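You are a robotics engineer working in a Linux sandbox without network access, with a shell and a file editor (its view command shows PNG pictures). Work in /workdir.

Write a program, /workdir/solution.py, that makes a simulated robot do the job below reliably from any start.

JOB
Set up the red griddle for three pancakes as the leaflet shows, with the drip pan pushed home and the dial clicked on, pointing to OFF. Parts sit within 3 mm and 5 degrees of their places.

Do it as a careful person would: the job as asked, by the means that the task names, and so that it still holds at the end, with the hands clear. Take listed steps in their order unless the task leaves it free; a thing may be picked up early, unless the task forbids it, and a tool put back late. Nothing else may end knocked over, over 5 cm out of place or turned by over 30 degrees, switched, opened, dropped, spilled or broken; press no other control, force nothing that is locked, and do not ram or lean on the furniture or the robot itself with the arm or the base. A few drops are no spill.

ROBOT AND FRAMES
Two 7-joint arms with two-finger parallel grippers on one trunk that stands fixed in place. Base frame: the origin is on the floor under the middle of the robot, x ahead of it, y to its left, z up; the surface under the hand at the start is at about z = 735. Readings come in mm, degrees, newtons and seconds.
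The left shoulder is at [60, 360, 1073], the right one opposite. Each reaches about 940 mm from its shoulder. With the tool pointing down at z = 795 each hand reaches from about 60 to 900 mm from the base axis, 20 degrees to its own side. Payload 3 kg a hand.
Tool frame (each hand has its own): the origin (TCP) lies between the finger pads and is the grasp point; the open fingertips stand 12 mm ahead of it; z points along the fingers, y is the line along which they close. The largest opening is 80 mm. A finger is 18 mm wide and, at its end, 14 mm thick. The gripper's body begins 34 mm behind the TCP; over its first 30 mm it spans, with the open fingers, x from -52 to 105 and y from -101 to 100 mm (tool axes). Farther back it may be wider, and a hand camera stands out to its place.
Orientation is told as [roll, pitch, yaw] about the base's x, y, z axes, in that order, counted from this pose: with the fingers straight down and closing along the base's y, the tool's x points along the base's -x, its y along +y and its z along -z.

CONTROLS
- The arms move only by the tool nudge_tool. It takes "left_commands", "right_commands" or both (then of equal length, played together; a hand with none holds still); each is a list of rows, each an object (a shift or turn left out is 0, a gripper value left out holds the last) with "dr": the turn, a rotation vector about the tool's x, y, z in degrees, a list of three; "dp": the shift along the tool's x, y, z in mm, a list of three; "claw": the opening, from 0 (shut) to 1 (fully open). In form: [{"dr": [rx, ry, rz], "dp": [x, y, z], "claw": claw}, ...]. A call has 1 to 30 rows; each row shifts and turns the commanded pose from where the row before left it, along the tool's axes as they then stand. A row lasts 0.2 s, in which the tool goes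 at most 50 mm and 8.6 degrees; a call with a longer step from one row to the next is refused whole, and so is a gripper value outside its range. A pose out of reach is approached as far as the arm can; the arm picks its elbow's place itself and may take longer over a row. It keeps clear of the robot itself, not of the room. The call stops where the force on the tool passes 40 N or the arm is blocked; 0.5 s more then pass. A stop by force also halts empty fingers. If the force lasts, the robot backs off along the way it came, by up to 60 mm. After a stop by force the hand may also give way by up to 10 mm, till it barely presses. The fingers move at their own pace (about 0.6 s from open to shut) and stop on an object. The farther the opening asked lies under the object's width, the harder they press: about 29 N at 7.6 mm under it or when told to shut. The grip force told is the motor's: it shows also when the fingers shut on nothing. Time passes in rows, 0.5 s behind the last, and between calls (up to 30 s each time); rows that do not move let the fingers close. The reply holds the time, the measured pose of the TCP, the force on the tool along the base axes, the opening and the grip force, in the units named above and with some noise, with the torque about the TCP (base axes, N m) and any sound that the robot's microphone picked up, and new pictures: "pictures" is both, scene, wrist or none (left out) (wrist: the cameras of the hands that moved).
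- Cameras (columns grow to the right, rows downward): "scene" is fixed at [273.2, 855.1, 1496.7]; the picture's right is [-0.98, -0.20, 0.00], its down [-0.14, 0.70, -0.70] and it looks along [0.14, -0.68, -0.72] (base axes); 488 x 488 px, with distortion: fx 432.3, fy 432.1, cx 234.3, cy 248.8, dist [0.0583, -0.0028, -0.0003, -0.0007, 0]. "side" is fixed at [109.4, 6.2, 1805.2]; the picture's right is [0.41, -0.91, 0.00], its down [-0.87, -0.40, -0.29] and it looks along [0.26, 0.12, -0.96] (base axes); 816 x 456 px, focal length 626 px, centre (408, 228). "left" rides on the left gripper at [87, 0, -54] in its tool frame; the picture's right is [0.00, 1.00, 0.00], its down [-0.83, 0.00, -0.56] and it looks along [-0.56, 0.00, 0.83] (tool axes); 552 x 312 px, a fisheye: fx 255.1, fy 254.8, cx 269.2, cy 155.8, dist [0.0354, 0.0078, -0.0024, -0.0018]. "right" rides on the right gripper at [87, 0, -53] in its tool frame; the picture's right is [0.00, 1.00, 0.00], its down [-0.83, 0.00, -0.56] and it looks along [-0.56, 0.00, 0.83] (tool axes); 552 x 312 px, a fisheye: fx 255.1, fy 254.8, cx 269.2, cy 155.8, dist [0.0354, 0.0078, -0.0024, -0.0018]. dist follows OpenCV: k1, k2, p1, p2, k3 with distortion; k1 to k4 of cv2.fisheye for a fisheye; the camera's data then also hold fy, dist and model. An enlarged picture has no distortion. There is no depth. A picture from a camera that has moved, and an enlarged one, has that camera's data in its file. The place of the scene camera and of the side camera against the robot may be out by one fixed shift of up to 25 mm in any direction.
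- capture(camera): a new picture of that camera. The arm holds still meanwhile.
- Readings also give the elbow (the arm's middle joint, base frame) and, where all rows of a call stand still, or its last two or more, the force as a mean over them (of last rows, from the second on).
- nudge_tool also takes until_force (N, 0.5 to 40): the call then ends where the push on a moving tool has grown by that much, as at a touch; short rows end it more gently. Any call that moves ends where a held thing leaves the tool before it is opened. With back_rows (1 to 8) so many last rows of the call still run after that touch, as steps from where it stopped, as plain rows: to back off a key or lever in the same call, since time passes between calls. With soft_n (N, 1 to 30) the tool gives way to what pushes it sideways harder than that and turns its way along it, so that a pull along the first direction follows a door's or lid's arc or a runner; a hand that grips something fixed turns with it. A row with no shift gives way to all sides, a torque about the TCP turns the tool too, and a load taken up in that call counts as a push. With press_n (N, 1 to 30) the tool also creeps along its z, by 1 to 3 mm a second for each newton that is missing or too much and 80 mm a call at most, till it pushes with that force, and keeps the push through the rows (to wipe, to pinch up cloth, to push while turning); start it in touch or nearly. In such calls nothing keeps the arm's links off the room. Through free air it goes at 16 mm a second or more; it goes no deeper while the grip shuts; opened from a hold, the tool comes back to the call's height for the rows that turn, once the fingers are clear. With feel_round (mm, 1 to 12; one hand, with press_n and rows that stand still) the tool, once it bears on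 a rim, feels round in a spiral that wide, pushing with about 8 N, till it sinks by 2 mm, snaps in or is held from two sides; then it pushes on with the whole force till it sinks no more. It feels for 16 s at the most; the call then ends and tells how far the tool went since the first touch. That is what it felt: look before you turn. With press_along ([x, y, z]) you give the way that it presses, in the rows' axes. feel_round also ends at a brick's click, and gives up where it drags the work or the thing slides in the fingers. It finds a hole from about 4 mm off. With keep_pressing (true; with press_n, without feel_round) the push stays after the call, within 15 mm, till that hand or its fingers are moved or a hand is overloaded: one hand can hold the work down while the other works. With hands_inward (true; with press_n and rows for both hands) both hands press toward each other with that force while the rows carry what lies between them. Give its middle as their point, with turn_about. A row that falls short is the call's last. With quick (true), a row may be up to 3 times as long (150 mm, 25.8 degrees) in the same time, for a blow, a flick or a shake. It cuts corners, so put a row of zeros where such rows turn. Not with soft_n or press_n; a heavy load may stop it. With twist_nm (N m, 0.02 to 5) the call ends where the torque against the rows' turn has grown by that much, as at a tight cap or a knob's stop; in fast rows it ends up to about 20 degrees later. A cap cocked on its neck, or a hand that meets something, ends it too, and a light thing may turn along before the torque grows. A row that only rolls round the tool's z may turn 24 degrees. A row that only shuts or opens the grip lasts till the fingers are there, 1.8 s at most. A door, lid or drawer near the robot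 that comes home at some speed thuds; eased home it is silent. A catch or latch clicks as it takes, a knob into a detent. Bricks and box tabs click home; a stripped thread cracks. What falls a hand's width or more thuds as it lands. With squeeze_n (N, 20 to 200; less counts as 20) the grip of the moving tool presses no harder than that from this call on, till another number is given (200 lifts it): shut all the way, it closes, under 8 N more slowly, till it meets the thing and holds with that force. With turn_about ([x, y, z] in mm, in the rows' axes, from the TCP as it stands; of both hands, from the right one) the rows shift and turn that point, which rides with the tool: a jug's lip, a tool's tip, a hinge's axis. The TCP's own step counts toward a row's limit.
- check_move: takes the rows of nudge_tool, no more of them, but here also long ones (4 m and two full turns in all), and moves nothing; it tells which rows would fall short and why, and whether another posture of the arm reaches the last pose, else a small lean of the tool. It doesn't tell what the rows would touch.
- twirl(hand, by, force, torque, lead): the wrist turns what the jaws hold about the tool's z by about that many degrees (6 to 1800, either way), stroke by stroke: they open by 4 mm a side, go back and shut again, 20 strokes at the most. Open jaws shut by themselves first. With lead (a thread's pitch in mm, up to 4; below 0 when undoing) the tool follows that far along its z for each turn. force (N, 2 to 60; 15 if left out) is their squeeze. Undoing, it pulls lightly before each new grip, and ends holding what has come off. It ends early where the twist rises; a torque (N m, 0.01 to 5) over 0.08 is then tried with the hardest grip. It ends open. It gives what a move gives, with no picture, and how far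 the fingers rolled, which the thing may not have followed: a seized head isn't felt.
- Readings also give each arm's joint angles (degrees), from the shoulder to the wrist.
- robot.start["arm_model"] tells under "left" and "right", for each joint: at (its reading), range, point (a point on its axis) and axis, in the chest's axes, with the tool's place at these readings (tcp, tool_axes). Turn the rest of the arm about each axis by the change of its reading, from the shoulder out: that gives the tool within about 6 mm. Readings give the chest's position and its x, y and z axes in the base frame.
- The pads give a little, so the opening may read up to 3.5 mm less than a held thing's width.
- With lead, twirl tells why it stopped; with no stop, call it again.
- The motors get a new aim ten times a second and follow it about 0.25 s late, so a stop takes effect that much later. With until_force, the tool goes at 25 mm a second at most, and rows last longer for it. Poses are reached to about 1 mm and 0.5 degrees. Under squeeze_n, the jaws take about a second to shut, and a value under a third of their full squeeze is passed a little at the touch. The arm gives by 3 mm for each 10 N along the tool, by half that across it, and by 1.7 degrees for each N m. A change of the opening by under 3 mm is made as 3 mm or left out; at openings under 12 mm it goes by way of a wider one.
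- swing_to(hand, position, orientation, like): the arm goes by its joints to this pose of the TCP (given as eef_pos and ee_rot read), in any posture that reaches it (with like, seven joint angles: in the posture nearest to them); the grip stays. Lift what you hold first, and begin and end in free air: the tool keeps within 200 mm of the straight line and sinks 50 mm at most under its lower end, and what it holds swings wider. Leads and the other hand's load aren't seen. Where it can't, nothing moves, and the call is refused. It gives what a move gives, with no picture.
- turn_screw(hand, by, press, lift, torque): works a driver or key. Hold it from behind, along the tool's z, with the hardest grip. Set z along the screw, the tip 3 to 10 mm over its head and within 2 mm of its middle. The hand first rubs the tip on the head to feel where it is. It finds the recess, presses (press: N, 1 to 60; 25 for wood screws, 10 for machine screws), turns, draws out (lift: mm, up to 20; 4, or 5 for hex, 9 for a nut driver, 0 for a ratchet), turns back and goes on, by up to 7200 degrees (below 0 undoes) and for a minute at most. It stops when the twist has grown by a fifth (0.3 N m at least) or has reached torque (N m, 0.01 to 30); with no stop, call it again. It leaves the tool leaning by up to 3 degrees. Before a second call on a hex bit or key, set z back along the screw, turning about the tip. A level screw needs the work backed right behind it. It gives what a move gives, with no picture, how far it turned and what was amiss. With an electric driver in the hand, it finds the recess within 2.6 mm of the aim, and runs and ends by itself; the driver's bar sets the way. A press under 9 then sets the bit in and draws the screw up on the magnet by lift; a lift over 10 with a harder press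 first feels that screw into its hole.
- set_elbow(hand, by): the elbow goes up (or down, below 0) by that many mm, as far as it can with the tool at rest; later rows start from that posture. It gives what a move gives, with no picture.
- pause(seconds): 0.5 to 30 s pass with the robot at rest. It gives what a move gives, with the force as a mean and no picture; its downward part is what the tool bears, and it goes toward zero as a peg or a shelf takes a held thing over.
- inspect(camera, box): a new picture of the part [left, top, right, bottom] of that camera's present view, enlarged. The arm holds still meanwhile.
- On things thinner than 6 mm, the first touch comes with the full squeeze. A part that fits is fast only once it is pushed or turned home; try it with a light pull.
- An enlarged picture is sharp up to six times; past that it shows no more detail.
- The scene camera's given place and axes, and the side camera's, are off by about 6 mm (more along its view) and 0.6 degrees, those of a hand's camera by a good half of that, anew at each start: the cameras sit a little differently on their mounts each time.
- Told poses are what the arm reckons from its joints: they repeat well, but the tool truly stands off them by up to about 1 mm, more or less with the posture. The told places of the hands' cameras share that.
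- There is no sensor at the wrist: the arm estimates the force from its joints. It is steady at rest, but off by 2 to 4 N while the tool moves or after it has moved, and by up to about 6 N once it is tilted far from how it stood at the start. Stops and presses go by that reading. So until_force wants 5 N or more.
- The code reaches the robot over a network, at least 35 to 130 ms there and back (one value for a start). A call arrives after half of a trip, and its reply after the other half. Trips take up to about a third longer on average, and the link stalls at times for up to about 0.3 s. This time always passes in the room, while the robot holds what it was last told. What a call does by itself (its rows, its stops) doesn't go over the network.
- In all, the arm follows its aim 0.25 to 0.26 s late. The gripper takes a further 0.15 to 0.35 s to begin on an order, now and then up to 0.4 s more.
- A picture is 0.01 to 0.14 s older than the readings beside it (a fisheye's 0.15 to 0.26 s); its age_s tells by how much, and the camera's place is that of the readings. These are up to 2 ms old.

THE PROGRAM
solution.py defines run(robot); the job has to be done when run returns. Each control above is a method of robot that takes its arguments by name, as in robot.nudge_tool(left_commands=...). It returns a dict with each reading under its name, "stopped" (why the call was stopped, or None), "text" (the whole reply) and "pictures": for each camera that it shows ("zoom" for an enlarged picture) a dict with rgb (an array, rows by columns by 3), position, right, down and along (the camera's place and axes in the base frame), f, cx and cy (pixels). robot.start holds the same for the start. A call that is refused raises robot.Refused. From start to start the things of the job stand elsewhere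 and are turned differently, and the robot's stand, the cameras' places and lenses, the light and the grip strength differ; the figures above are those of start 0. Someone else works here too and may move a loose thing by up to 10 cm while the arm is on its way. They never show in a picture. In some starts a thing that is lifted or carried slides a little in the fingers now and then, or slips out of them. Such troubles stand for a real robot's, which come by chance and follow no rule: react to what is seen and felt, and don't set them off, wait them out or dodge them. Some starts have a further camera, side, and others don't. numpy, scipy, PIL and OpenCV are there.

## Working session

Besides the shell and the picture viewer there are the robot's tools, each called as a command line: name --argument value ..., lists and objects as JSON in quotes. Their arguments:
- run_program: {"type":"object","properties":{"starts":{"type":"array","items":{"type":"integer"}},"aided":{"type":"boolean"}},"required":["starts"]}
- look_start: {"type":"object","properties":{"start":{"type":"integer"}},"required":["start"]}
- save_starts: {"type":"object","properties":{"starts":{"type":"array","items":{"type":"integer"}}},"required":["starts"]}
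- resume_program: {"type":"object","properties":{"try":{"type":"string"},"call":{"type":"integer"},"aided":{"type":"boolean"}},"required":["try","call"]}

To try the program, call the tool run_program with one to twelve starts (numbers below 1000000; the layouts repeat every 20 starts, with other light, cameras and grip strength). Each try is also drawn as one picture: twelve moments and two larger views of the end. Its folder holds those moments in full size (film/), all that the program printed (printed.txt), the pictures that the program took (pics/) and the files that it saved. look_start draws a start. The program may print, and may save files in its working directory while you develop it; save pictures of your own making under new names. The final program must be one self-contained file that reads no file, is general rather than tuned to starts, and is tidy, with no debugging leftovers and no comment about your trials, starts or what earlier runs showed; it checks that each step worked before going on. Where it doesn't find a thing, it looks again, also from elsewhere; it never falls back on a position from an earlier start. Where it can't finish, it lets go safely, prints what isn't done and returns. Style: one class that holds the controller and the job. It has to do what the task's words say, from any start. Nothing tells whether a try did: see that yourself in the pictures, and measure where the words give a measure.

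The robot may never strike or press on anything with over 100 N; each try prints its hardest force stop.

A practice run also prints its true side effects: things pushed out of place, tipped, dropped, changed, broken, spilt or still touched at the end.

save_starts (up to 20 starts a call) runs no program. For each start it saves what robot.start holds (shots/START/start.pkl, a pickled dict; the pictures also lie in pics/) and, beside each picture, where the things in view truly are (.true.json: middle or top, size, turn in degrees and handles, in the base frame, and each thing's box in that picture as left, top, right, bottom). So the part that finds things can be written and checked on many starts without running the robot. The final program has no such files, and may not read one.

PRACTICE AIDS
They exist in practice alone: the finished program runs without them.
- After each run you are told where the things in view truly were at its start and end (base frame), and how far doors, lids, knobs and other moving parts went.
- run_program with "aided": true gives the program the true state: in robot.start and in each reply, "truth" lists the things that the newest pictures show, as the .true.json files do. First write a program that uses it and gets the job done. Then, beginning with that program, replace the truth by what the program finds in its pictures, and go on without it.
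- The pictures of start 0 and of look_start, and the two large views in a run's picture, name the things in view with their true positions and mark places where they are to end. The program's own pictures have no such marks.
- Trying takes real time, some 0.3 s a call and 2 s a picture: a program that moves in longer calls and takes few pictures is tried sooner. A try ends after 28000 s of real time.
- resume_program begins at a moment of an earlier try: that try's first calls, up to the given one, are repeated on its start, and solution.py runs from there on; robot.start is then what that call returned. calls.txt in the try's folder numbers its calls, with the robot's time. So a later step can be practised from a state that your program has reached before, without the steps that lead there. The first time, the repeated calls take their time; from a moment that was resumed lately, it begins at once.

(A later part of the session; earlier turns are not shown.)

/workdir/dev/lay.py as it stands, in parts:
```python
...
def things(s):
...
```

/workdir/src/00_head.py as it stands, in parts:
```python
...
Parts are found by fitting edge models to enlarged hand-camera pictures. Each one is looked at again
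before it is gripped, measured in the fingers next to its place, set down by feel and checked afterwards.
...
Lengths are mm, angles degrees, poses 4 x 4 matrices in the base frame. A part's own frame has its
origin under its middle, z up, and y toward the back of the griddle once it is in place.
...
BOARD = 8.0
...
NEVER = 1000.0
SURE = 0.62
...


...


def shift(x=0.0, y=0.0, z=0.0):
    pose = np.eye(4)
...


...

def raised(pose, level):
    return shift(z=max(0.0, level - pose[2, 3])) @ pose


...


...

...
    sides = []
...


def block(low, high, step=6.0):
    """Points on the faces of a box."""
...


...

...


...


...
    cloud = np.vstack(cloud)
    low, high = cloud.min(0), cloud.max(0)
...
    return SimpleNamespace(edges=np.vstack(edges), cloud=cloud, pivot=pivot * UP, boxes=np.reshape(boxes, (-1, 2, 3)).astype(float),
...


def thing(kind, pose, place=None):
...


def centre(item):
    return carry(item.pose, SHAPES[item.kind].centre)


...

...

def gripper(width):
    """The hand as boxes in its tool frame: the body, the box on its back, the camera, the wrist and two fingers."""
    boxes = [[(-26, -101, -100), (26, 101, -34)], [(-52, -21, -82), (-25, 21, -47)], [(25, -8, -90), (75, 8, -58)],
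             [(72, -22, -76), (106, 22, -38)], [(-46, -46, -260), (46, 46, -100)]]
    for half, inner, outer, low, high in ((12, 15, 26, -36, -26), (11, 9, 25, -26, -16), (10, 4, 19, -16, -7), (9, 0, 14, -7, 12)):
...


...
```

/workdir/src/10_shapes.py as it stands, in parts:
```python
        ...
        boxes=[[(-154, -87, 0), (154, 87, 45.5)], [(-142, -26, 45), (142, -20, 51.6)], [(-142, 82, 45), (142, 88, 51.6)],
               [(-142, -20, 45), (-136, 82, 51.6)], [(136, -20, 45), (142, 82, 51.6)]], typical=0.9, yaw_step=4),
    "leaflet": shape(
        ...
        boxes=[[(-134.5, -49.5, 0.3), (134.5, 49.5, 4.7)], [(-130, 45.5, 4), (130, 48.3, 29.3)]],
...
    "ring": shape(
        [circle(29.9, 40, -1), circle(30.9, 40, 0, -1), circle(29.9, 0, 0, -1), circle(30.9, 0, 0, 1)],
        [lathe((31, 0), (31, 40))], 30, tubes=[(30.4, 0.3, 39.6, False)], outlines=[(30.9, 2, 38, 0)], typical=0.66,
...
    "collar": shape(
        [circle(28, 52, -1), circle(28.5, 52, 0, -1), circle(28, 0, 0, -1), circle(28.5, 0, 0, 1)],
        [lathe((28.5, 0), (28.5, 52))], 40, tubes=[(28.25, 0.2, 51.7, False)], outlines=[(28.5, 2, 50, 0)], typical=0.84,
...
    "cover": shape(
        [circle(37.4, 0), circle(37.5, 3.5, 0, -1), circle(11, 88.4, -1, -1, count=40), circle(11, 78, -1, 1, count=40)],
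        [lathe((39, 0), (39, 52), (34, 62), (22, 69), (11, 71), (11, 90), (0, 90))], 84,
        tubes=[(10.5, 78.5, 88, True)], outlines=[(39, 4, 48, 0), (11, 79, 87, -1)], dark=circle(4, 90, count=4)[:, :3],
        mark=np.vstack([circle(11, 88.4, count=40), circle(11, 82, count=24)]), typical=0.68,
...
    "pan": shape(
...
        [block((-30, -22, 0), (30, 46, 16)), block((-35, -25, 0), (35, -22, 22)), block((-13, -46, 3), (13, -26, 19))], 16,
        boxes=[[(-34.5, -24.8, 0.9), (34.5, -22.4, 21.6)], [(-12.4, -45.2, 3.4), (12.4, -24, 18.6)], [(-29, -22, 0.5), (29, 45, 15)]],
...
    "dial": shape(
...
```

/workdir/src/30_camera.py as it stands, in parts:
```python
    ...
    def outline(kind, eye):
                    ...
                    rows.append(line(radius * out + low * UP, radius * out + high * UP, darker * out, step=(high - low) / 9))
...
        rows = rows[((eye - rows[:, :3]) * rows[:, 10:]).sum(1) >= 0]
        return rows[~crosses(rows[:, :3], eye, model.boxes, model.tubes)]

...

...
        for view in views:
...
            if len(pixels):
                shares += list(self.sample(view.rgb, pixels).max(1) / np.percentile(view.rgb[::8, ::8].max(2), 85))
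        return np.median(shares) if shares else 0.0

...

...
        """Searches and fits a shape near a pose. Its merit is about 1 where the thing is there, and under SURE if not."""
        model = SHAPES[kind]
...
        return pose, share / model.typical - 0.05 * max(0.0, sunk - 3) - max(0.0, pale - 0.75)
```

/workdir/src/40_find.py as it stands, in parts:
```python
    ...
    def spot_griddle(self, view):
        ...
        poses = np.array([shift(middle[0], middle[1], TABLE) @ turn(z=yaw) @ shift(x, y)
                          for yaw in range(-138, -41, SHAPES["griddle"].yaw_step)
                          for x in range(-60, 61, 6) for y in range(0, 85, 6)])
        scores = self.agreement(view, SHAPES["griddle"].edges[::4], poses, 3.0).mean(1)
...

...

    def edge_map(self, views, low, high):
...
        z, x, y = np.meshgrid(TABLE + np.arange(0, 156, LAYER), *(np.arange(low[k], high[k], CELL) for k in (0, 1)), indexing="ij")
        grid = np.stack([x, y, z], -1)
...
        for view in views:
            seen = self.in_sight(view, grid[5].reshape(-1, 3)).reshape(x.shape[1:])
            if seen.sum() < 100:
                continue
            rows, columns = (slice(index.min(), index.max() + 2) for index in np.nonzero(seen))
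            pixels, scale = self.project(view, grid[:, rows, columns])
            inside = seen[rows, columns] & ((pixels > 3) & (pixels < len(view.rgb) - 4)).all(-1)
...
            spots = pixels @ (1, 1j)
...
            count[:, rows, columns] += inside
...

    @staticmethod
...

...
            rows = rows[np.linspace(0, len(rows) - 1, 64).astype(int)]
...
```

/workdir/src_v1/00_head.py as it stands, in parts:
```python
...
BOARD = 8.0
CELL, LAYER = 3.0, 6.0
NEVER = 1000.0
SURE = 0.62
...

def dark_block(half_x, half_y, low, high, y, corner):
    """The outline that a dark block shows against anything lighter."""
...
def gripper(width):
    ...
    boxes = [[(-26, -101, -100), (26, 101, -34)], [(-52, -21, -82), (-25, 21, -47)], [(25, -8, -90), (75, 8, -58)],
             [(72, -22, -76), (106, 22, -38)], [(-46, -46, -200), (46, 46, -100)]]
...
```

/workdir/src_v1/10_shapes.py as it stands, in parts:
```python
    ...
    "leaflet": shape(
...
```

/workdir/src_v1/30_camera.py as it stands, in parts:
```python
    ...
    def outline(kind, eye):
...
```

```bash
cd /workdir && cp -r src src_v1
python3 - <<'E'
import re
s=open('/workdir/src/00_head.py').read()
s=s.replace('''afterwards.
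Lengths''','''afterwards.
A part that is moved or slips out is searched for again, and stood up if it has fallen over.
Lengths''')
s=s.replace('''SURE = 0.62
''','''SURE = 0.62
UPSET = 22.0
''')
s=s.replace('''def raised(pose, level):
    return shift(z=max(0.0, level - pose[2, 3])) @ pose
''','''def raised(pose, level):
    return shift(z=max(0.0, level - pose[2, 3])) @ pose


def angle_between(a, b):
    return np.degrees(np.arccos(np.clip(((a[:3, :3] * b[:3, :3]).sum() - 1) / 2, -1, 1)))
''')
a=s.index('def dark_block'); b=s.index('def block(')
s=s[:a]+'''def silhouette(low, high, darker, eye):
    """The edges that a box shows against what is behind it; darker is 1 if the box is the darker."""
    middle, half = np.add(high, low) / 2, np.subtract(high, low) / 2
    sides = []
    for along in np.eye(3)[half > 3]:
        a, b = np.roll(along, 1), np.roll(along, 2)
        for p, q in ((a, b), (a, -b), (-a, b), (-a, -b)):
            point, reach = middle + (p + q) * half, along * (half - 2)
            if ((eye - point) @ p > 0) != ((eye - point) @ q > 0):
                sides.append(line(point - reach, point + reach, -darker * (p + q), step=3))
    return sides


'''+s[b:]
a=s.index('def grip('); b=s.index('def gripper(')
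s=s[:a]+'''def grip(at, opening, width, slant=0.0, cost=0.0, shut=0.0, back=0.0):
    """A way to hold a part. The fingers close along the y of the pose at, with the camera at its -x; slant leans the hand
    to that side. They go from opening toward shut and should stop at width."""
    return SimpleNamespace(pose=at @ turn(y=-slant) @ DOWN @ shift(z=-back), opening=opening, width=width, cost=cost, shut=shut)


def all_round(at, opening, width, shut=0.0):
    """Grips with the fingertips from every side of the line along which they close, for a part that has fallen over."""
    return [grip(at, opening, width, slant, shut=shut, back=5) for slant in range(0, 360, 10)]


def shape(edges, cloud, pivot, boxes=(), tubes=(), outlines=(), blocks=(), dark=(), mark=None, typical=0.8, yaw_step=0,
          tilts=(), grips=(), turning=(), keyed=False, reversible=False):
    """boxes (low, high) and tubes (radius, low, high, closed) hide what is behind them. outlines (radius, low, high,
    darker) and blocks (low, high, darker) have edges that depend on the view. dark are points that look nearly black,
    mark the edges to spot it by, typical the share of its edges that pictures show. yaw_step is 0 if its edges are
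    round. tilts are the ways it may lie after a fall, and turning the grips for those. A keyed part has to face one way."""
    cloud = np.vstack(cloud)
    low, high = cloud.min(0), cloud.max(0)
    spins = [turn(z=spin) for spin in range(0, 360, 360 if yaw_step else 15)]
    flipped = [shift(z=high[2]) @ turn(x=180) @ spin for spin in spins if reversible]
    return SimpleNamespace(edges=np.vstack(edges), cloud=cloud, pivot=pivot * UP, boxes=np.reshape(boxes, (-1, 2, 3)).astype(float),
                           tubes=tubes, outlines=outlines, blocks=blocks, dark=np.reshape(dark, (-1, 3)), mark=mark,
                           typical=typical, yaw_step=yaw_step, tilts=tilts, grips=grips, keyed=keyed,
                           turning=[way for way in turning if gap(way.pose, gripper(way.opening), cloud) > 1],
                           spins=spins[:1] if keyed else spins, symmetries=spins + flipped,
                           bounds=np.array([[low, high]]), centre=(low + high) / 2, size=length(high - low))


def thing(kind, pose, place=None):
    """place is the pose in the griddle's frame once the thing belongs to it; pushed tells that a hand has put it there."""
    return SimpleNamespace(kind=kind, pose=pose, place=place, pushed=False, in_hand=None, grip=None)


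def centre(item):
    return carry(item.pose, SHAPES[item.kind].centre)


def surface(item):
    return carry(item.pose, SHAPES[item.kind].cloud)


def alike(a, b):
    """Whether two sightings of one kind of part are about the same."""
    model = SHAPES[a.kind]
    return length(centre(a) - centre(b)) < 20 and min(angle_between(a.pose @ spin, b.pose) for spin in model.symmetries) < 40


def standing(kind, pose):
    """The pose moved so that the part's middle is over the origin and its lowest point at height 0."""
    model = SHAPES[kind]
    return shift(*-carry(pose, model.centre)[:2], -carry(pose, model.cloud)[:, 2].min()) @ pose


def landing(kind, in_hand, opening):
    """The most upright pose in which a part that is held like this can stand with the hand clear of the table."""
    hanging = DOWN @ in_hand
    axis = np.cross(hanging[:3, 2], UP)
    for angle in np.linspace(lean(hanging), 0, int(lean(hanging) / 4) + 2):
        pose = standing(kind, turn(*axis * angle / (length(axis) + 1e-9)) @ hanging)
        heights = lowest(pose @ inverse(in_hand), gripper(opening))
        if heights[:5].min() > BOARD + 4 and heights.min() > 1:
            break
    return pose


'''+s[b:]
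s=s.replace("[(-46, -46, -200), (46, 46, -100)]]","[(-46, -46, -260), (46, 46, -100)]]")
open('/workdir/src/00_head.py','w').write(s)

s=open('/workdir/src/10_shapes.py').read()
a=s.index('        dark=[(x, y, 5) for x in range(-120'); 
s=s[:a]+'''        dark=[(x, y, 5) for x in range(-120, 121, 40) for y in (-40, 0, 36)], yaw_step=4, keyed=True,
        tilts=[turn(x, y) for x in range(-24, 25, 12) for y in range(-14, 15, 7)],
        grips=[grip(shift(x, 47, 23) @ turn(z=yaw), 20, 4.5, cost=abs(x) / 30) for x in (0, -30, 30) for yaw in (0, 180)],
        turning=[way for yaw in (0, 180) for way in all_round(shift(0, 47, 20) @ turn(z=yaw), 20, 4.5)]),
    "ring": shape(
        [circle(29.9, 40, -1), circle(30.9, 40, 0, -1), circle(29.9, 0, 0, -1), circle(30.9, 0, 0, 1)],
        [lathe((31, 0), (31, 40))], 30, tubes=[(30.4, 0.3, 39.6, False)], outlines=[(30.9, 2, 38, 0)], typical=0.66,
        tilts=[turn(x) for x in (30, 60, 90)], reversible=True,
        grips=[grip(shift(0, 0, 38), 77, 61.5, slant, abs(slant) / 20) for slant in (0, -15, 15, -25)]
        + [grip(shift(0, 30.4 * s, 40), 18, 2.5, slant, 1.5 + abs(slant) / 20) for s in (-1, 1) for slant in (0, -20)],
        turning=all_round(shift(z=31), 77, 61.5)),
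    "collar": shape(
        [circle(28, 52, -1), circle(28.5, 52, 0, -1), circle(28, 0, 0, -1), circle(28.5, 0, 0, 1)],
        [lathe((28.5, 0), (28.5, 52))], 40, tubes=[(28.25, 0.2, 51.7, False)], outlines=[(28.5, 2, 50, 0)], typical=0.84,
        tilts=[turn(x) for x in (30, 60, 90)], reversible=True,
        grips=[grip(shift(0, 28.2 * s, 54), 18, 2.2, slant, abs(slant) / 15) for s in (-1, 1) for slant in (0, -15)],
        turning=all_round(shift(z=41), 74, 51, shut=49)),
    "cover": shape(
        [circle(37.4, 0), circle(37.5, 3.5, 0, -1), circle(11, 88.4, -1, -1, count=40), circle(11, 78, -1, 1, count=40)],
        [lathe((39, 0), (39, 52), (34, 62), (22, 69), (11, 71), (11, 90), (0, 90))], 84,
        tubes=[(10.5, 78.5, 88, True)], outlines=[(39, 4, 48, 0), (11, 79, 87, -1)], dark=circle(4, 90, count=4)[:, :3],
        mark=np.vstack([circle(11, 88.4, count=40), circle(11, 82, count=24)]), typical=0.68,
        tilts=[turn(x) for x in (30, 60, 90, 115)],
        grips=[grip(shift(z=85), 46, 21.5, slant, abs(slant) / 15) for slant in (0, -15)],
        turning=all_round(shift(z=84), 46, 21.5)),
    "pan": shape(
        [line((29.4 * s, -18, 16), (29.4 * s, 41, 16), step=4) for s in (-1, 1)] + [line((-25, 45.4, 16), (25, 45.4, 16), step=4)],
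        [block((-30, -22, 0), (30, 46, 16)), block((-35, -25, 0), (35, -22, 22)), block((-13, -46, 3), (13, -26, 19))], 16,
        boxes=[[(-34.5, -24.8, 0.9), (34.5, -22.4, 21.6)], [(-12.4, -45.2, 3.4), (12.4, -24, 18.6)], [(-29, -22, 0.5), (29, 45, 15)]],
        blocks=[((-34.9, -25.2, 0.5), (34.9, -22, 22), 1), ((-12.8, -45.6, 3), (12.8, -26, 19), 1)],
        dark=[(x, y, z) for x in (-7, 7) for y in (-40, -32) for z in (3, 19)], typical=0.72, yaw_step=10, keyed=True,
        tilts=[turn(x) for x in (-30, 30, -150, 150, 180)] + [turn(y=y) for y in (-30, 30, -90, 90, -150, 150)],
        grips=[grip(shift(0, -37.5, 16.5) @ turn(z=90), 44, 26, slant, slant / 30) for slant in (0, 10)],
        turning=[way for s in (-1, 1) for z in (7, 15) for way in all_round(shift(0, -37, z) @ turn(z=90 * s), 44, 26)]
        + [way for s in (-1, 1) for way in all_round(shift(0, -38, 11) @ turn(x=90 * s), 36, 17)]),
    "dial": shape(
        [circle(16, 0, 0, 1, count=32), circle(16, 2.6, count=32), circle(13.3, 2.6, -1, 1, count=32),
         circle(13.2, 16.7, count=32), circle(12, 18, 0, 1, count=32)],
        [lathe((16, 0), (13, 18), (0, 18))], 14, tubes=[(12.8, 0, 16.3, True), (15.6, 0.2, 2.3, True)], outlines=[(13.25, 4, 16, 0)],
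        dark=[(0, y, 18.2) for y in (3, 6, 9)], typical=0.66, keyed=True, tilts=[turn(x) for x in (40, 100, 140, 180)],
        grips=[grip(shift(z=17) @ turn(z=yaw), 46, 28, slant, slant / 40) for yaw in range(0, 360, 15) for slant in (0, 10, 18)],
        turning=[way for z in (3, 13) for way in all_round(shift(z=z), 50, 29.5)]),
}
KIT = {"plate": 1, "ring": 3, "collar": 3, "cover": 3, "pan": 1, "dial": 1}

# The leaflet's steps, each row of seats from its far end so that nothing is carried over what is already in place.
STEPS = ([("plate", RECESS)] + [("ring", RECESS @ seat) for seat in SEATS[::-1]]
         + [(kind, RECESS @ seat) for kind in ("collar", "cover") for seat in SEATS] + [("pan", SLOT), ("dial", SHAFT)])


def way_in(route, base=None, touch=6, past=1.5, mouth=0.0, feel=0, presses=()):
    """How a part goes in. route are offsets from its place: it is measured at the first, along with the part base that it
    has to fit into, and goes by feel from the last, aiming past its place until the force touch. Nearer than mouth it
    has entered; if not, it may feel round by so many mm. presses are the forces that are tried until it snaps home."""
    route = np.array(route, float)
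    return SimpleNamespace(route=route, ahead=-route[-1] / length(route[-1]), base=base, touch=touch, past=past,
                           mouth=mouth, feel=feel, presses=presses)


WAYS = {
    "plate": way_in([(0, -70, 45), (0, 0, 16)], touch=7, mouth=3.5, feel=5),
    "ring": way_in([(0, 0, 14)], "plate", mouth=2.5, feel=3),
    "collar": way_in([(0, 0, 48)], "ring", past=-0.5),
    "cover": way_in([(0, 0, 60)], past=1.0),
    "pan": way_in([(0, -45, 70), (0, -80, 70), (0, -80, 0)], touch=32, past=10, mouth=66),
    "dial": way_in([(0, 0, 22)], past=0, mouth=9, feel=4, presses=(30, 36)),
}

# The fingertips of the free hand while it holds the griddle down, clear of the covers, the controls and the other hand.
BRACES = {"left": shift(-149, 40, 46) @ turn(y=-45) @ turn(z=135) @ DOWN,
          "right": shift(70, -74, 46) @ turn(z=-30) @ turn(y=38) @ turn(z=255) @ DOWN}

'''
open('/workdir/src/10_shapes.py','w').write(s)
E
cat > src/20_arm.py <<'E'

class GriddleJob:
    def __init__(self, robot):
        self.robot = robot
        self.reading = dict(robot.start)
        self.stopped = None
        self.heard = ""
        self.rng = np.random.default_rng(0)
        self.griddle = None
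        self.things = []
        self.ghosts = []
        self.barred = []
        self.working = HANDS[0]
        self.bracing = None
        self.held = {hand: None for hand in HANDS}
        self.mount = {hand: inverse(self.tool(hand)) @ self.told_camera(robot.start["pictures"][hand]) for hand in HANDS}
        self.mount_error = {hand: np.eye(4) for hand in HANDS}
        self.shoulder = {hand: np.add(robot.start["chest position"], robot.start["arm_model"][hand]["point"][0])
                         for hand in HANDS}

    # ------------------------------------------------------------------ arms

    def call(self, control, **arguments):
        reply = getattr(self.robot, control)(**arguments)
        self.reading.update(reply)
        self.heard += " ".join(row for row in reply["text"].splitlines() if row.startswith("heard"))
        return reply

    def tool(self, hand):
        pose = shift(*self.reading[hand + "_eef_pos"])
        pose[:3, :3] = Rotation.from_euler("xyz", self.reading[hand + "_ee_rot"], degrees=True).as_matrix()
        return pose @ DOWN

    def width(self, hand):
        return self.reading[hand + "_grip_width"]

    def bearing(self, hand, pose):
        offset = pose[:3, 3] - self.shoulder[hand]
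        return np.degrees(np.arctan2(offset[1], offset[0]))

    def wrist_yaw(self, hand, pose):
        """The tool's yaw, counted through the range of the last joint rather than across its gap."""
        middle = self.bearing(hand, pose) - 45 * SIDE[hand]
        return middle + wrap(heading(pose @ DOWN) - middle)

    def strain(self, hand, pose):
        """0 for a pose that the arm takes with its elbow up and room to spare, 1 or more at its limits."""
        flange = pose[:3, 3] - 207 * pose[:3, 2] - self.shoulder[hand]
        across = flange - (flange @ pose[:3, 2]) * pose[:3, 2]
        wrist = flange - 88 * across / length(across)
        twist = abs(self.wrist_yaw(hand, pose) - self.bearing(hand, pose) + 45 * SIDE[hand])
        return max(0.0, (length(wrist) - 640) / 70, (340 - length(wrist[:2])) / 110, (twist - 125) / 35)

    def path(self, hand, start, goal, step, sweep=8.0):
        """Poses along a straight line, with lean and yaw changing evenly, at most step mm and sweep degrees apart."""
        yaws = [self.wrist_yaw(hand, pose) for pose in (start, goal)]
        leans = [rotvec(pose @ DOWN @ turn(z=-yaw)) for pose, yaw in zip((start, goal), yaws)]
        way = goal[:3, 3] - start[:3, 3]
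        count = int(max(length(way) / step, (abs(yaws[1] - yaws[0]) + length(leans[1] - leans[0])) / sweep)) + 1
        return [shift(*(start[:3, 3] + t * way)) @ turn(*(leans[0] + t * (leans[1] - leans[0])))
                @ turn(z=yaws[0] + t * (yaws[1] - yaws[0])) @ DOWN for t in np.arange(1, count + 1) / count]

    def trace(self, hand, stops, step, sweep=8.0):
        return stops[:1] + [pose for a, b in zip(stops, stops[1:]) for pose in self.path(hand, a, b, step, sweep)]

    def rows(self, hand, stops, step, sweep=8.0):
        poses = self.trace(hand, stops, step, sweep)
        steps = [inverse(a) @ b for a, b in zip(poses, poses[1:])]
        return [{"dp": s[:3, 3].tolist(), "dr": rotvec(s).tolist()} for s in steps]

    def crossing(self, hand, start, goal, level):
        """The stops of a way at a level from over one pose to over another, bent away from the shoulder if need be."""
        poses = self.trace(hand, [raised(start, level), raised(goal, level)], 30)
        spokes = np.array([pose[:2, 3] - self.shoulder[hand][:2] for pose in poses])
        radii = length(spokes)
        nearest = radii.argmin()
        lack = min(radii[0], radii[-1], 450) - radii[nearest]
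        bend = [shift(*spokes[nearest] * lack / radii[nearest]) @ poses[nearest]] if lack > 10 else []
        return [poses[0], *bend, poses[-1]]

    def nudge(self, hand, rows, **options):
        for first in range(0, len(rows), 30):
            self.stopped = self.call("nudge_tool", **{hand + "_commands": rows[first:first + 30]}, **options)["stopped"]
            if self.stopped:
                break

    def miss(self, hand, goal):
        return length((self.tool(hand) - goal)[:3, 3]), angle_between(self.tool(hand), goal)

    def reached(self, hand, goal):
        distance, angle = self.miss(hand, goal)
        return not self.stopped and distance < 8 and angle < 3

    def move(self, hand, *goals, step=45.0, rest=0, **options):
        """Goes through the goals on straight lines, and rests for so many rows."""
        self.nudge(hand, self.rows(hand, [self.tool(hand), *goals], step) + [{} for _ in range(rest)], **options)

    def set_opening(self, hand, opening):
        self.nudge(hand, [{"claw": opening / OPENING}, {}, {}])

    def can_follow(self, hand, *legs):
        """Whether the arm, from its present posture, could cross to each list of poses in turn and go through it."""
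        stops = [self.tool(hand)]
        for leg in legs:
            stops += self.crossing(hand, stops[-1], leg[0], leg[0][2, 3]) + leg[1:]
        try:
            return "every row is in reach" in self.robot.check_move(**{hand + "_commands": self.rows(hand, stops, 600, 70)})["text"]
        except self.robot.Refused:
            return False

    def swing(self, hand, pose):
        """Takes the empty hand high over a pose, with the arm in a posture like the one that it began in."""
        self.move(hand, raised(self.tool(hand), TABLE + 330))
        pose = raised(pose, TABLE + 330) @ DOWN
        try:
            self.call("swing_to", hand=hand, position=pose[:3, 3].tolist(), like=self.robot.start[hand + "_joint angles"],
                      orientation=Rotation.from_matrix(pose[:3, :3]).as_euler("xyz", degrees=True).tolist())
        except self.robot.Refused:
            return False
        return True

    def twisted(self, hand):
        return abs(self.reading[hand + "_joint angles"][2]) > 70

    def park(self, hand):
        """Takes the empty hand up and out of the other's way."""
        home = shift(540, 700 * SIDE[hand], TABLE + 330) @ DOWN
        if self.miss(hand, home)[0] > 20:
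            self.move(hand, *self.crossing(hand, self.tool(hand), home, TABLE + 300))
        if self.miss(hand, home)[0] > 20 or self.twisted(hand):
            self.swing(hand, home)

    def use(self, hand):
        self.working = hand
        self.park(other(hand))

E
python3 - <<'E'
s=open('/workdir/src/00_head.py').read()
s=s.replace('''def shift(x=0.0''','''def other(hand):
    return HANDS[1 - HANDS.index(hand)]


def shift(x=0.0''',1)
open('/workdir/src/00_head.py','w').write(s)
s=open('/workdir/src/30_camera.py').read()
s=s.replace('''        rows = np.vstack(rows)
        rows = rows[((eye''','''        rows = np.vstack(rows + [side for solid in model.blocks for side in silhouette(*solid, eye)])
        rows = rows[((eye''')
a=s.index('\n\n    def brightness')
s=s[:a]+'''
    def brightness(self, views, part):
        """How bright a part's dark points are, as a share of the light parts of their pictures; 0 if none is in sight."""
        points, shares = carry(part.pose, SHAPES[part.kind].dark), []
        for view in views:
            pixels = self.project(view, points[self.in_sight(view, points, [part])])[0]
            if len(pixels):
                shares += list(self.sample(view.rgb, pixels).max(1) / np.percentile(view.rgb[::8, ::8].max(2), 85))
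        return np.median(shares) if shares else 0.0

    def pointing(self, pose, views):
        """The pose of the dial turned to where the dark line on its top is seen."""
        angles = np.arange(360)
        spokes = np.array([carry(pose @ turn(z=angle), [(0, radius, 18.2) for radius in range(5, 11)]) for angle in angles])
        shade = sum(self.sample(view.rgb, self.project(view, spokes)[0]).mean((1, 2)) for view in views)
        apart = wrap(angles - shade.argmin())
        weight = np.maximum(np.median(shade) - shade, 1e-3) ** 2 * (abs(apart) < 25)
        return pose @ turn(z=shade.argmin() + weight @ apart / weight.sum())

    def recognise(self, kind, guess, views, doubt, others=(), count=160):
        """Searches and fits a shape near a pose. Its merit is about 1 where the thing is there, and under SURE if not."""
        model = SHAPES[kind]
        pose, share = self.fit(kind, self.search(kind, guess, views, doubt, others, count=count)[0], views, 2.0, doubt, others)
        if not model.yaw_step:
            pose = pose @ turn(z=-heading(inverse(guess) @ pose))
        if kind == "dial" and lean(pose) < UPSET:
            pose = self.pointing(pose, views)
        part = thing(kind, pose)
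        sunk = TABLE - surface(part)[:, 2].min()
        pale = self.brightness(views, part) if len(model.dark) and (kind != "dial" or lean(pose) < UPSET) else 0.0
        return pose, share / model.typical - 0.05 * max(0.0, sunk - 3) - max(0.0, pale - 0.75)

'''
open('/workdir/src/30_camera.py','w').write(s)
s=open('/workdir/src/10_shapes.py').read()
s=s.replace("[(136, -20, 45), (142, 82, 51.6)]], typical=0.9)","[(136, -20, 45), (142, 82, 51.6)]], typical=0.9, yaw_step=4)")
open('/workdir/src/10_shapes.py','w').write(s)

s=open('/workdir/src/40_find.py').read()
s=s.replace("for yaw in range(-138, -41, 4) for x","for yaw in range(-138, -41, SHAPES[\"griddle\"].yaw_step)\n                          for x")
a=s.index('    def edge_map(')
s=s[:a]+'''    def edge_map(self, views, low, high):
        """For each point of a grid by height, x and y, the quadratic form that tells how well an edge in a given
        direction through it agrees with the views. It is padded all round."""
        z, x, y = np.meshgrid(TABLE + np.arange(0, 156, LAYER), *(np.arange(low[k], high[k], CELL) for k in (0, 1)), indexing="ij")
        grid = np.stack([x, y, z], -1)
        total, count = np.zeros((len(PAIRS), *x.shape), np.float32), np.zeros(x.shape, np.float32)
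        for view in views:
            seen = self.in_sight(view, grid[5].reshape(-1, 3)).reshape(x.shape[1:])
            if seen.sum() < 100:
                continue
            rows, columns = (slice(index.min(), index.max() + 2) for index in np.nonzero(seen))
            pixels, scale = self.project(view, grid[:, rows, columns])
            inside = seen[rows, columns] & ((pixels > 3) & (pixels < len(view.rgb) - 4)).all(-1)
            field = inside * (self.sample(self.directions(view, float(np.clip(np.round(2 / np.median(scale)), 2, 8))), pixels) @ (1, -1j))
            spots = pixels @ (1, 1j)
            ways = [np.gradient(spots, step, axis=axis) for axis, step in ((1, CELL), (2, CELL), (0, LAYER))]
            field /= (abs(ways[0]) ** 2 + abs(ways[1]) ** 2) / 2
            for layer, (i, k) in zip(total, PAIRS):
                layer[:, rows, columns] -= (field * ways[i] * ways[k]).real * (1 + (i != k))
            count[:, rows, columns] += inside
        return np.pad(total / (count + 0.5), ((0, 0), (0, 0), (PAD, PAD), (PAD, PAD)))

    @staticmethod
    def score_map(edge_map, rows, rest):
        """How well the edges of a shape at the pose rest agree with an edge map, for each shift over its grid."""
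        score = np.zeros(np.subtract(edge_map.shape[2:], 2 * PAD), np.float32)
        cells = np.round(carry(rest, rows[:, :3]) / (CELL, CELL, LAYER)).astype(int) + (PAD, PAD, 0)
        tangents = rows[:, 3:6] @ rest[:3, :3].T
        for (x, y, z), weights in zip(cells, tangents[:, PAIRS].prod(2)):
            for k in np.flatnonzero(abs(weights) > 0.08):
                window = edge_map[k, np.clip(z, 0, edge_map.shape[1] - 1), x:x + score.shape[0], y:y + score.shape[1]]
                cv2.scaleAdd(window, weights[k], score, score)
        return score / np.sqrt((tangents[:, :2] ** 2).sum())

    def proposals(self, kind, edge_map, low, tilts, floors, count):
        """The parts of a kind, tilted in one of some ways and at one of some heights, that best match an edge map."""
        model, peaks = SHAPES[kind], []
        for tilt in tilts:
            rows = self.outline(kind, carry(inverse(tilt), 350 * UP)) if model.mark is None or lean(tilt) > 1 else model.mark
            rows = rows[np.linspace(0, len(rows) - 1, 64).astype(int)]
            yaws = range(0, 360, model.yaw_step or (15 if 1 < lean(tilt) < 179 else 360))
            for rest in [shift(z=floor) @ turn(z=yaw) @ standing(kind, tilt) for yaw in yaws for floor in floors]:
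                score = self.score_map(edge_map, rows, rest)
                for _ in range(min(count, 3 + 100 // len(yaws))):
                    x, y = np.unravel_index(score.argmax(), score.shape)
                    peaks.append((score[x, y], thing(kind, shift(low[0] + x * CELL, low[1] + y * CELL, TABLE) @ rest)))
                    score[max(0, x - 7):x + 8, max(0, y - 7):y + 8] = -np.inf
        chosen = []
        for _, part in sorted(peaks, key=lambda peak: -peak[0]):
            if not any(alike(part, earlier) for earlier in chosen) and self.fits_in(part):
                chosen.append(part)
                if len(chosen) == count:
                    break
        return chosen

    def best_views(self, views, part, count=4):
        """The views that show most of a thing, from nearest above it."""
        shown = [self.in_sight(view, surface(part)[::9]).mean() for view in views]
        merit = [share / length(self.camera(view)[:3, 3] - centre(part)) for share, view in zip(shown, views)]
        return [views[i] for i in np.argsort(merit)[::-1][:count] if shown[i] > 0.4]

    def sightings(self, views, parts):
        """Proposed parts fitted to the views, each with its merit. Where one wasn't there before, it takes more to count."""
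        found = []
        for part in parts:
            tilt = 4 if part.kind == "plate" else 6 if lean(part.pose) < 1 else 9
            part.pose, merit = self.recognise(part.kind, part.pose, self.best_views(views, part), (3, 3, 3, tilt, tilt, 4))
            found.append((merit - 0.25 * sum(ghost.kind == part.kind and alike(part, ghost) for ghost in self.ghosts), part))
        return found

    def detect(self, views, low, high, fallen=False):
        """Adds the missing parts that the views show between two corners of the table; with fallen, also in odd poses."""
        edge_map, found = self.edge_map(views, low, high), []
        floors = (1, 7, 48) if fallen else (1, 7)
        for kind in filter(self.missing, KIT):
            upright = self.sightings(views, self.proposals(kind, edge_map, low, [np.eye(4)], floors, 2 * self.missing(kind) + 4))
            found += upright
            if fallen and sum(merit > 1.1 and self.fits_in(part) for merit, part in upright) < self.missing(kind):
                found += self.sightings(views, self.proposals(kind, edge_map, low, SHAPES[kind].tilts, floors, 16))
        for merit, part in sorted(found, key=lambda sighting: -sighting[0]):
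            if merit > SURE and self.missing(part.kind) and self.fits_in(part):
                self.things.append(part)

    def missing(self, kind):
        return KIT[kind] - sum(item.kind == kind for item in self.things)

    def fits_in(self, part):
        """Whether a sighting rests on something, and lies in nothing that is known to be there."""
        model, middle = SHAPES[part.kind], centre(part)[None]
        for item in self.things:
            solid = SHAPES[item.kind].boxes if item.kind in ("griddle", "plate") else SHAPES[item.kind].bounds
            nests = item.place is not None and item.kind in ("ring", "collar") and item.kind != part.kind
            if not nests and (gap(item.pose, solid, middle) < 1 or gap(part.pose, model.bounds, centre(item)[None]) < 1):
                return False
        return (surface(part)[:, 2].min() < TABLE + BOARD + 7
                or any(gap(part.pose, model.bounds, surface(item)) < 8 for item in self.things if item.kind != "leaflet"))

'''
open('/workdir/src/40_find.py','w').write(s)
s=open('/workdir/src/00_head.py').read()
s=s.replace("CELL, LAYER = 3.0, 6.0\n","CELL, LAYER, PAD = 3.0, 6.0, 50\nPAIRS = [(0, 0), (1, 1), (2, 2), (0, 1), (0, 2), (1, 2)]\n")
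open('/workdir/src/00_head.py','w').write(s)
E
```

```text
(no output)
```

```bash
cd /workdir && wc -l src/*.py && grep -n "def " src/30_camera.py src/40_find.py | awk -F'def ' '{print $2}' | cut -d'(' -f1 | tr '\n' ' '; diff -q src src_v1
```

```text
  255 src/00_head.py
   99 src/10_shapes.py
  136 src/20_arm.py
  231 src/30_camera.py
  163 src/40_find.py
  124 src/45_survey.py
   87 src/50_plan.py
  171 src/60_handle.py
 1266 total
told_camera camera project picture viewpoint slopes directions sample in_sight outline edges normals match fit agreement search brightness pointing recognise plan_view spot_griddle spot_leaflet solve_mount unpack errors edge_map score_map proposals best_views sightings detect missing fits_in Files src/00_head.py and src_v1/00_head.py differ
Files src/10_shapes.py and src_v1/10_shapes.py differ
Files src/20_arm.py and src_v1/20_arm.py differ
Files src/30_camera.py and src_v1/30_camera.py differ
Files src/40_find.py and src_v1/40_find.py differ
```

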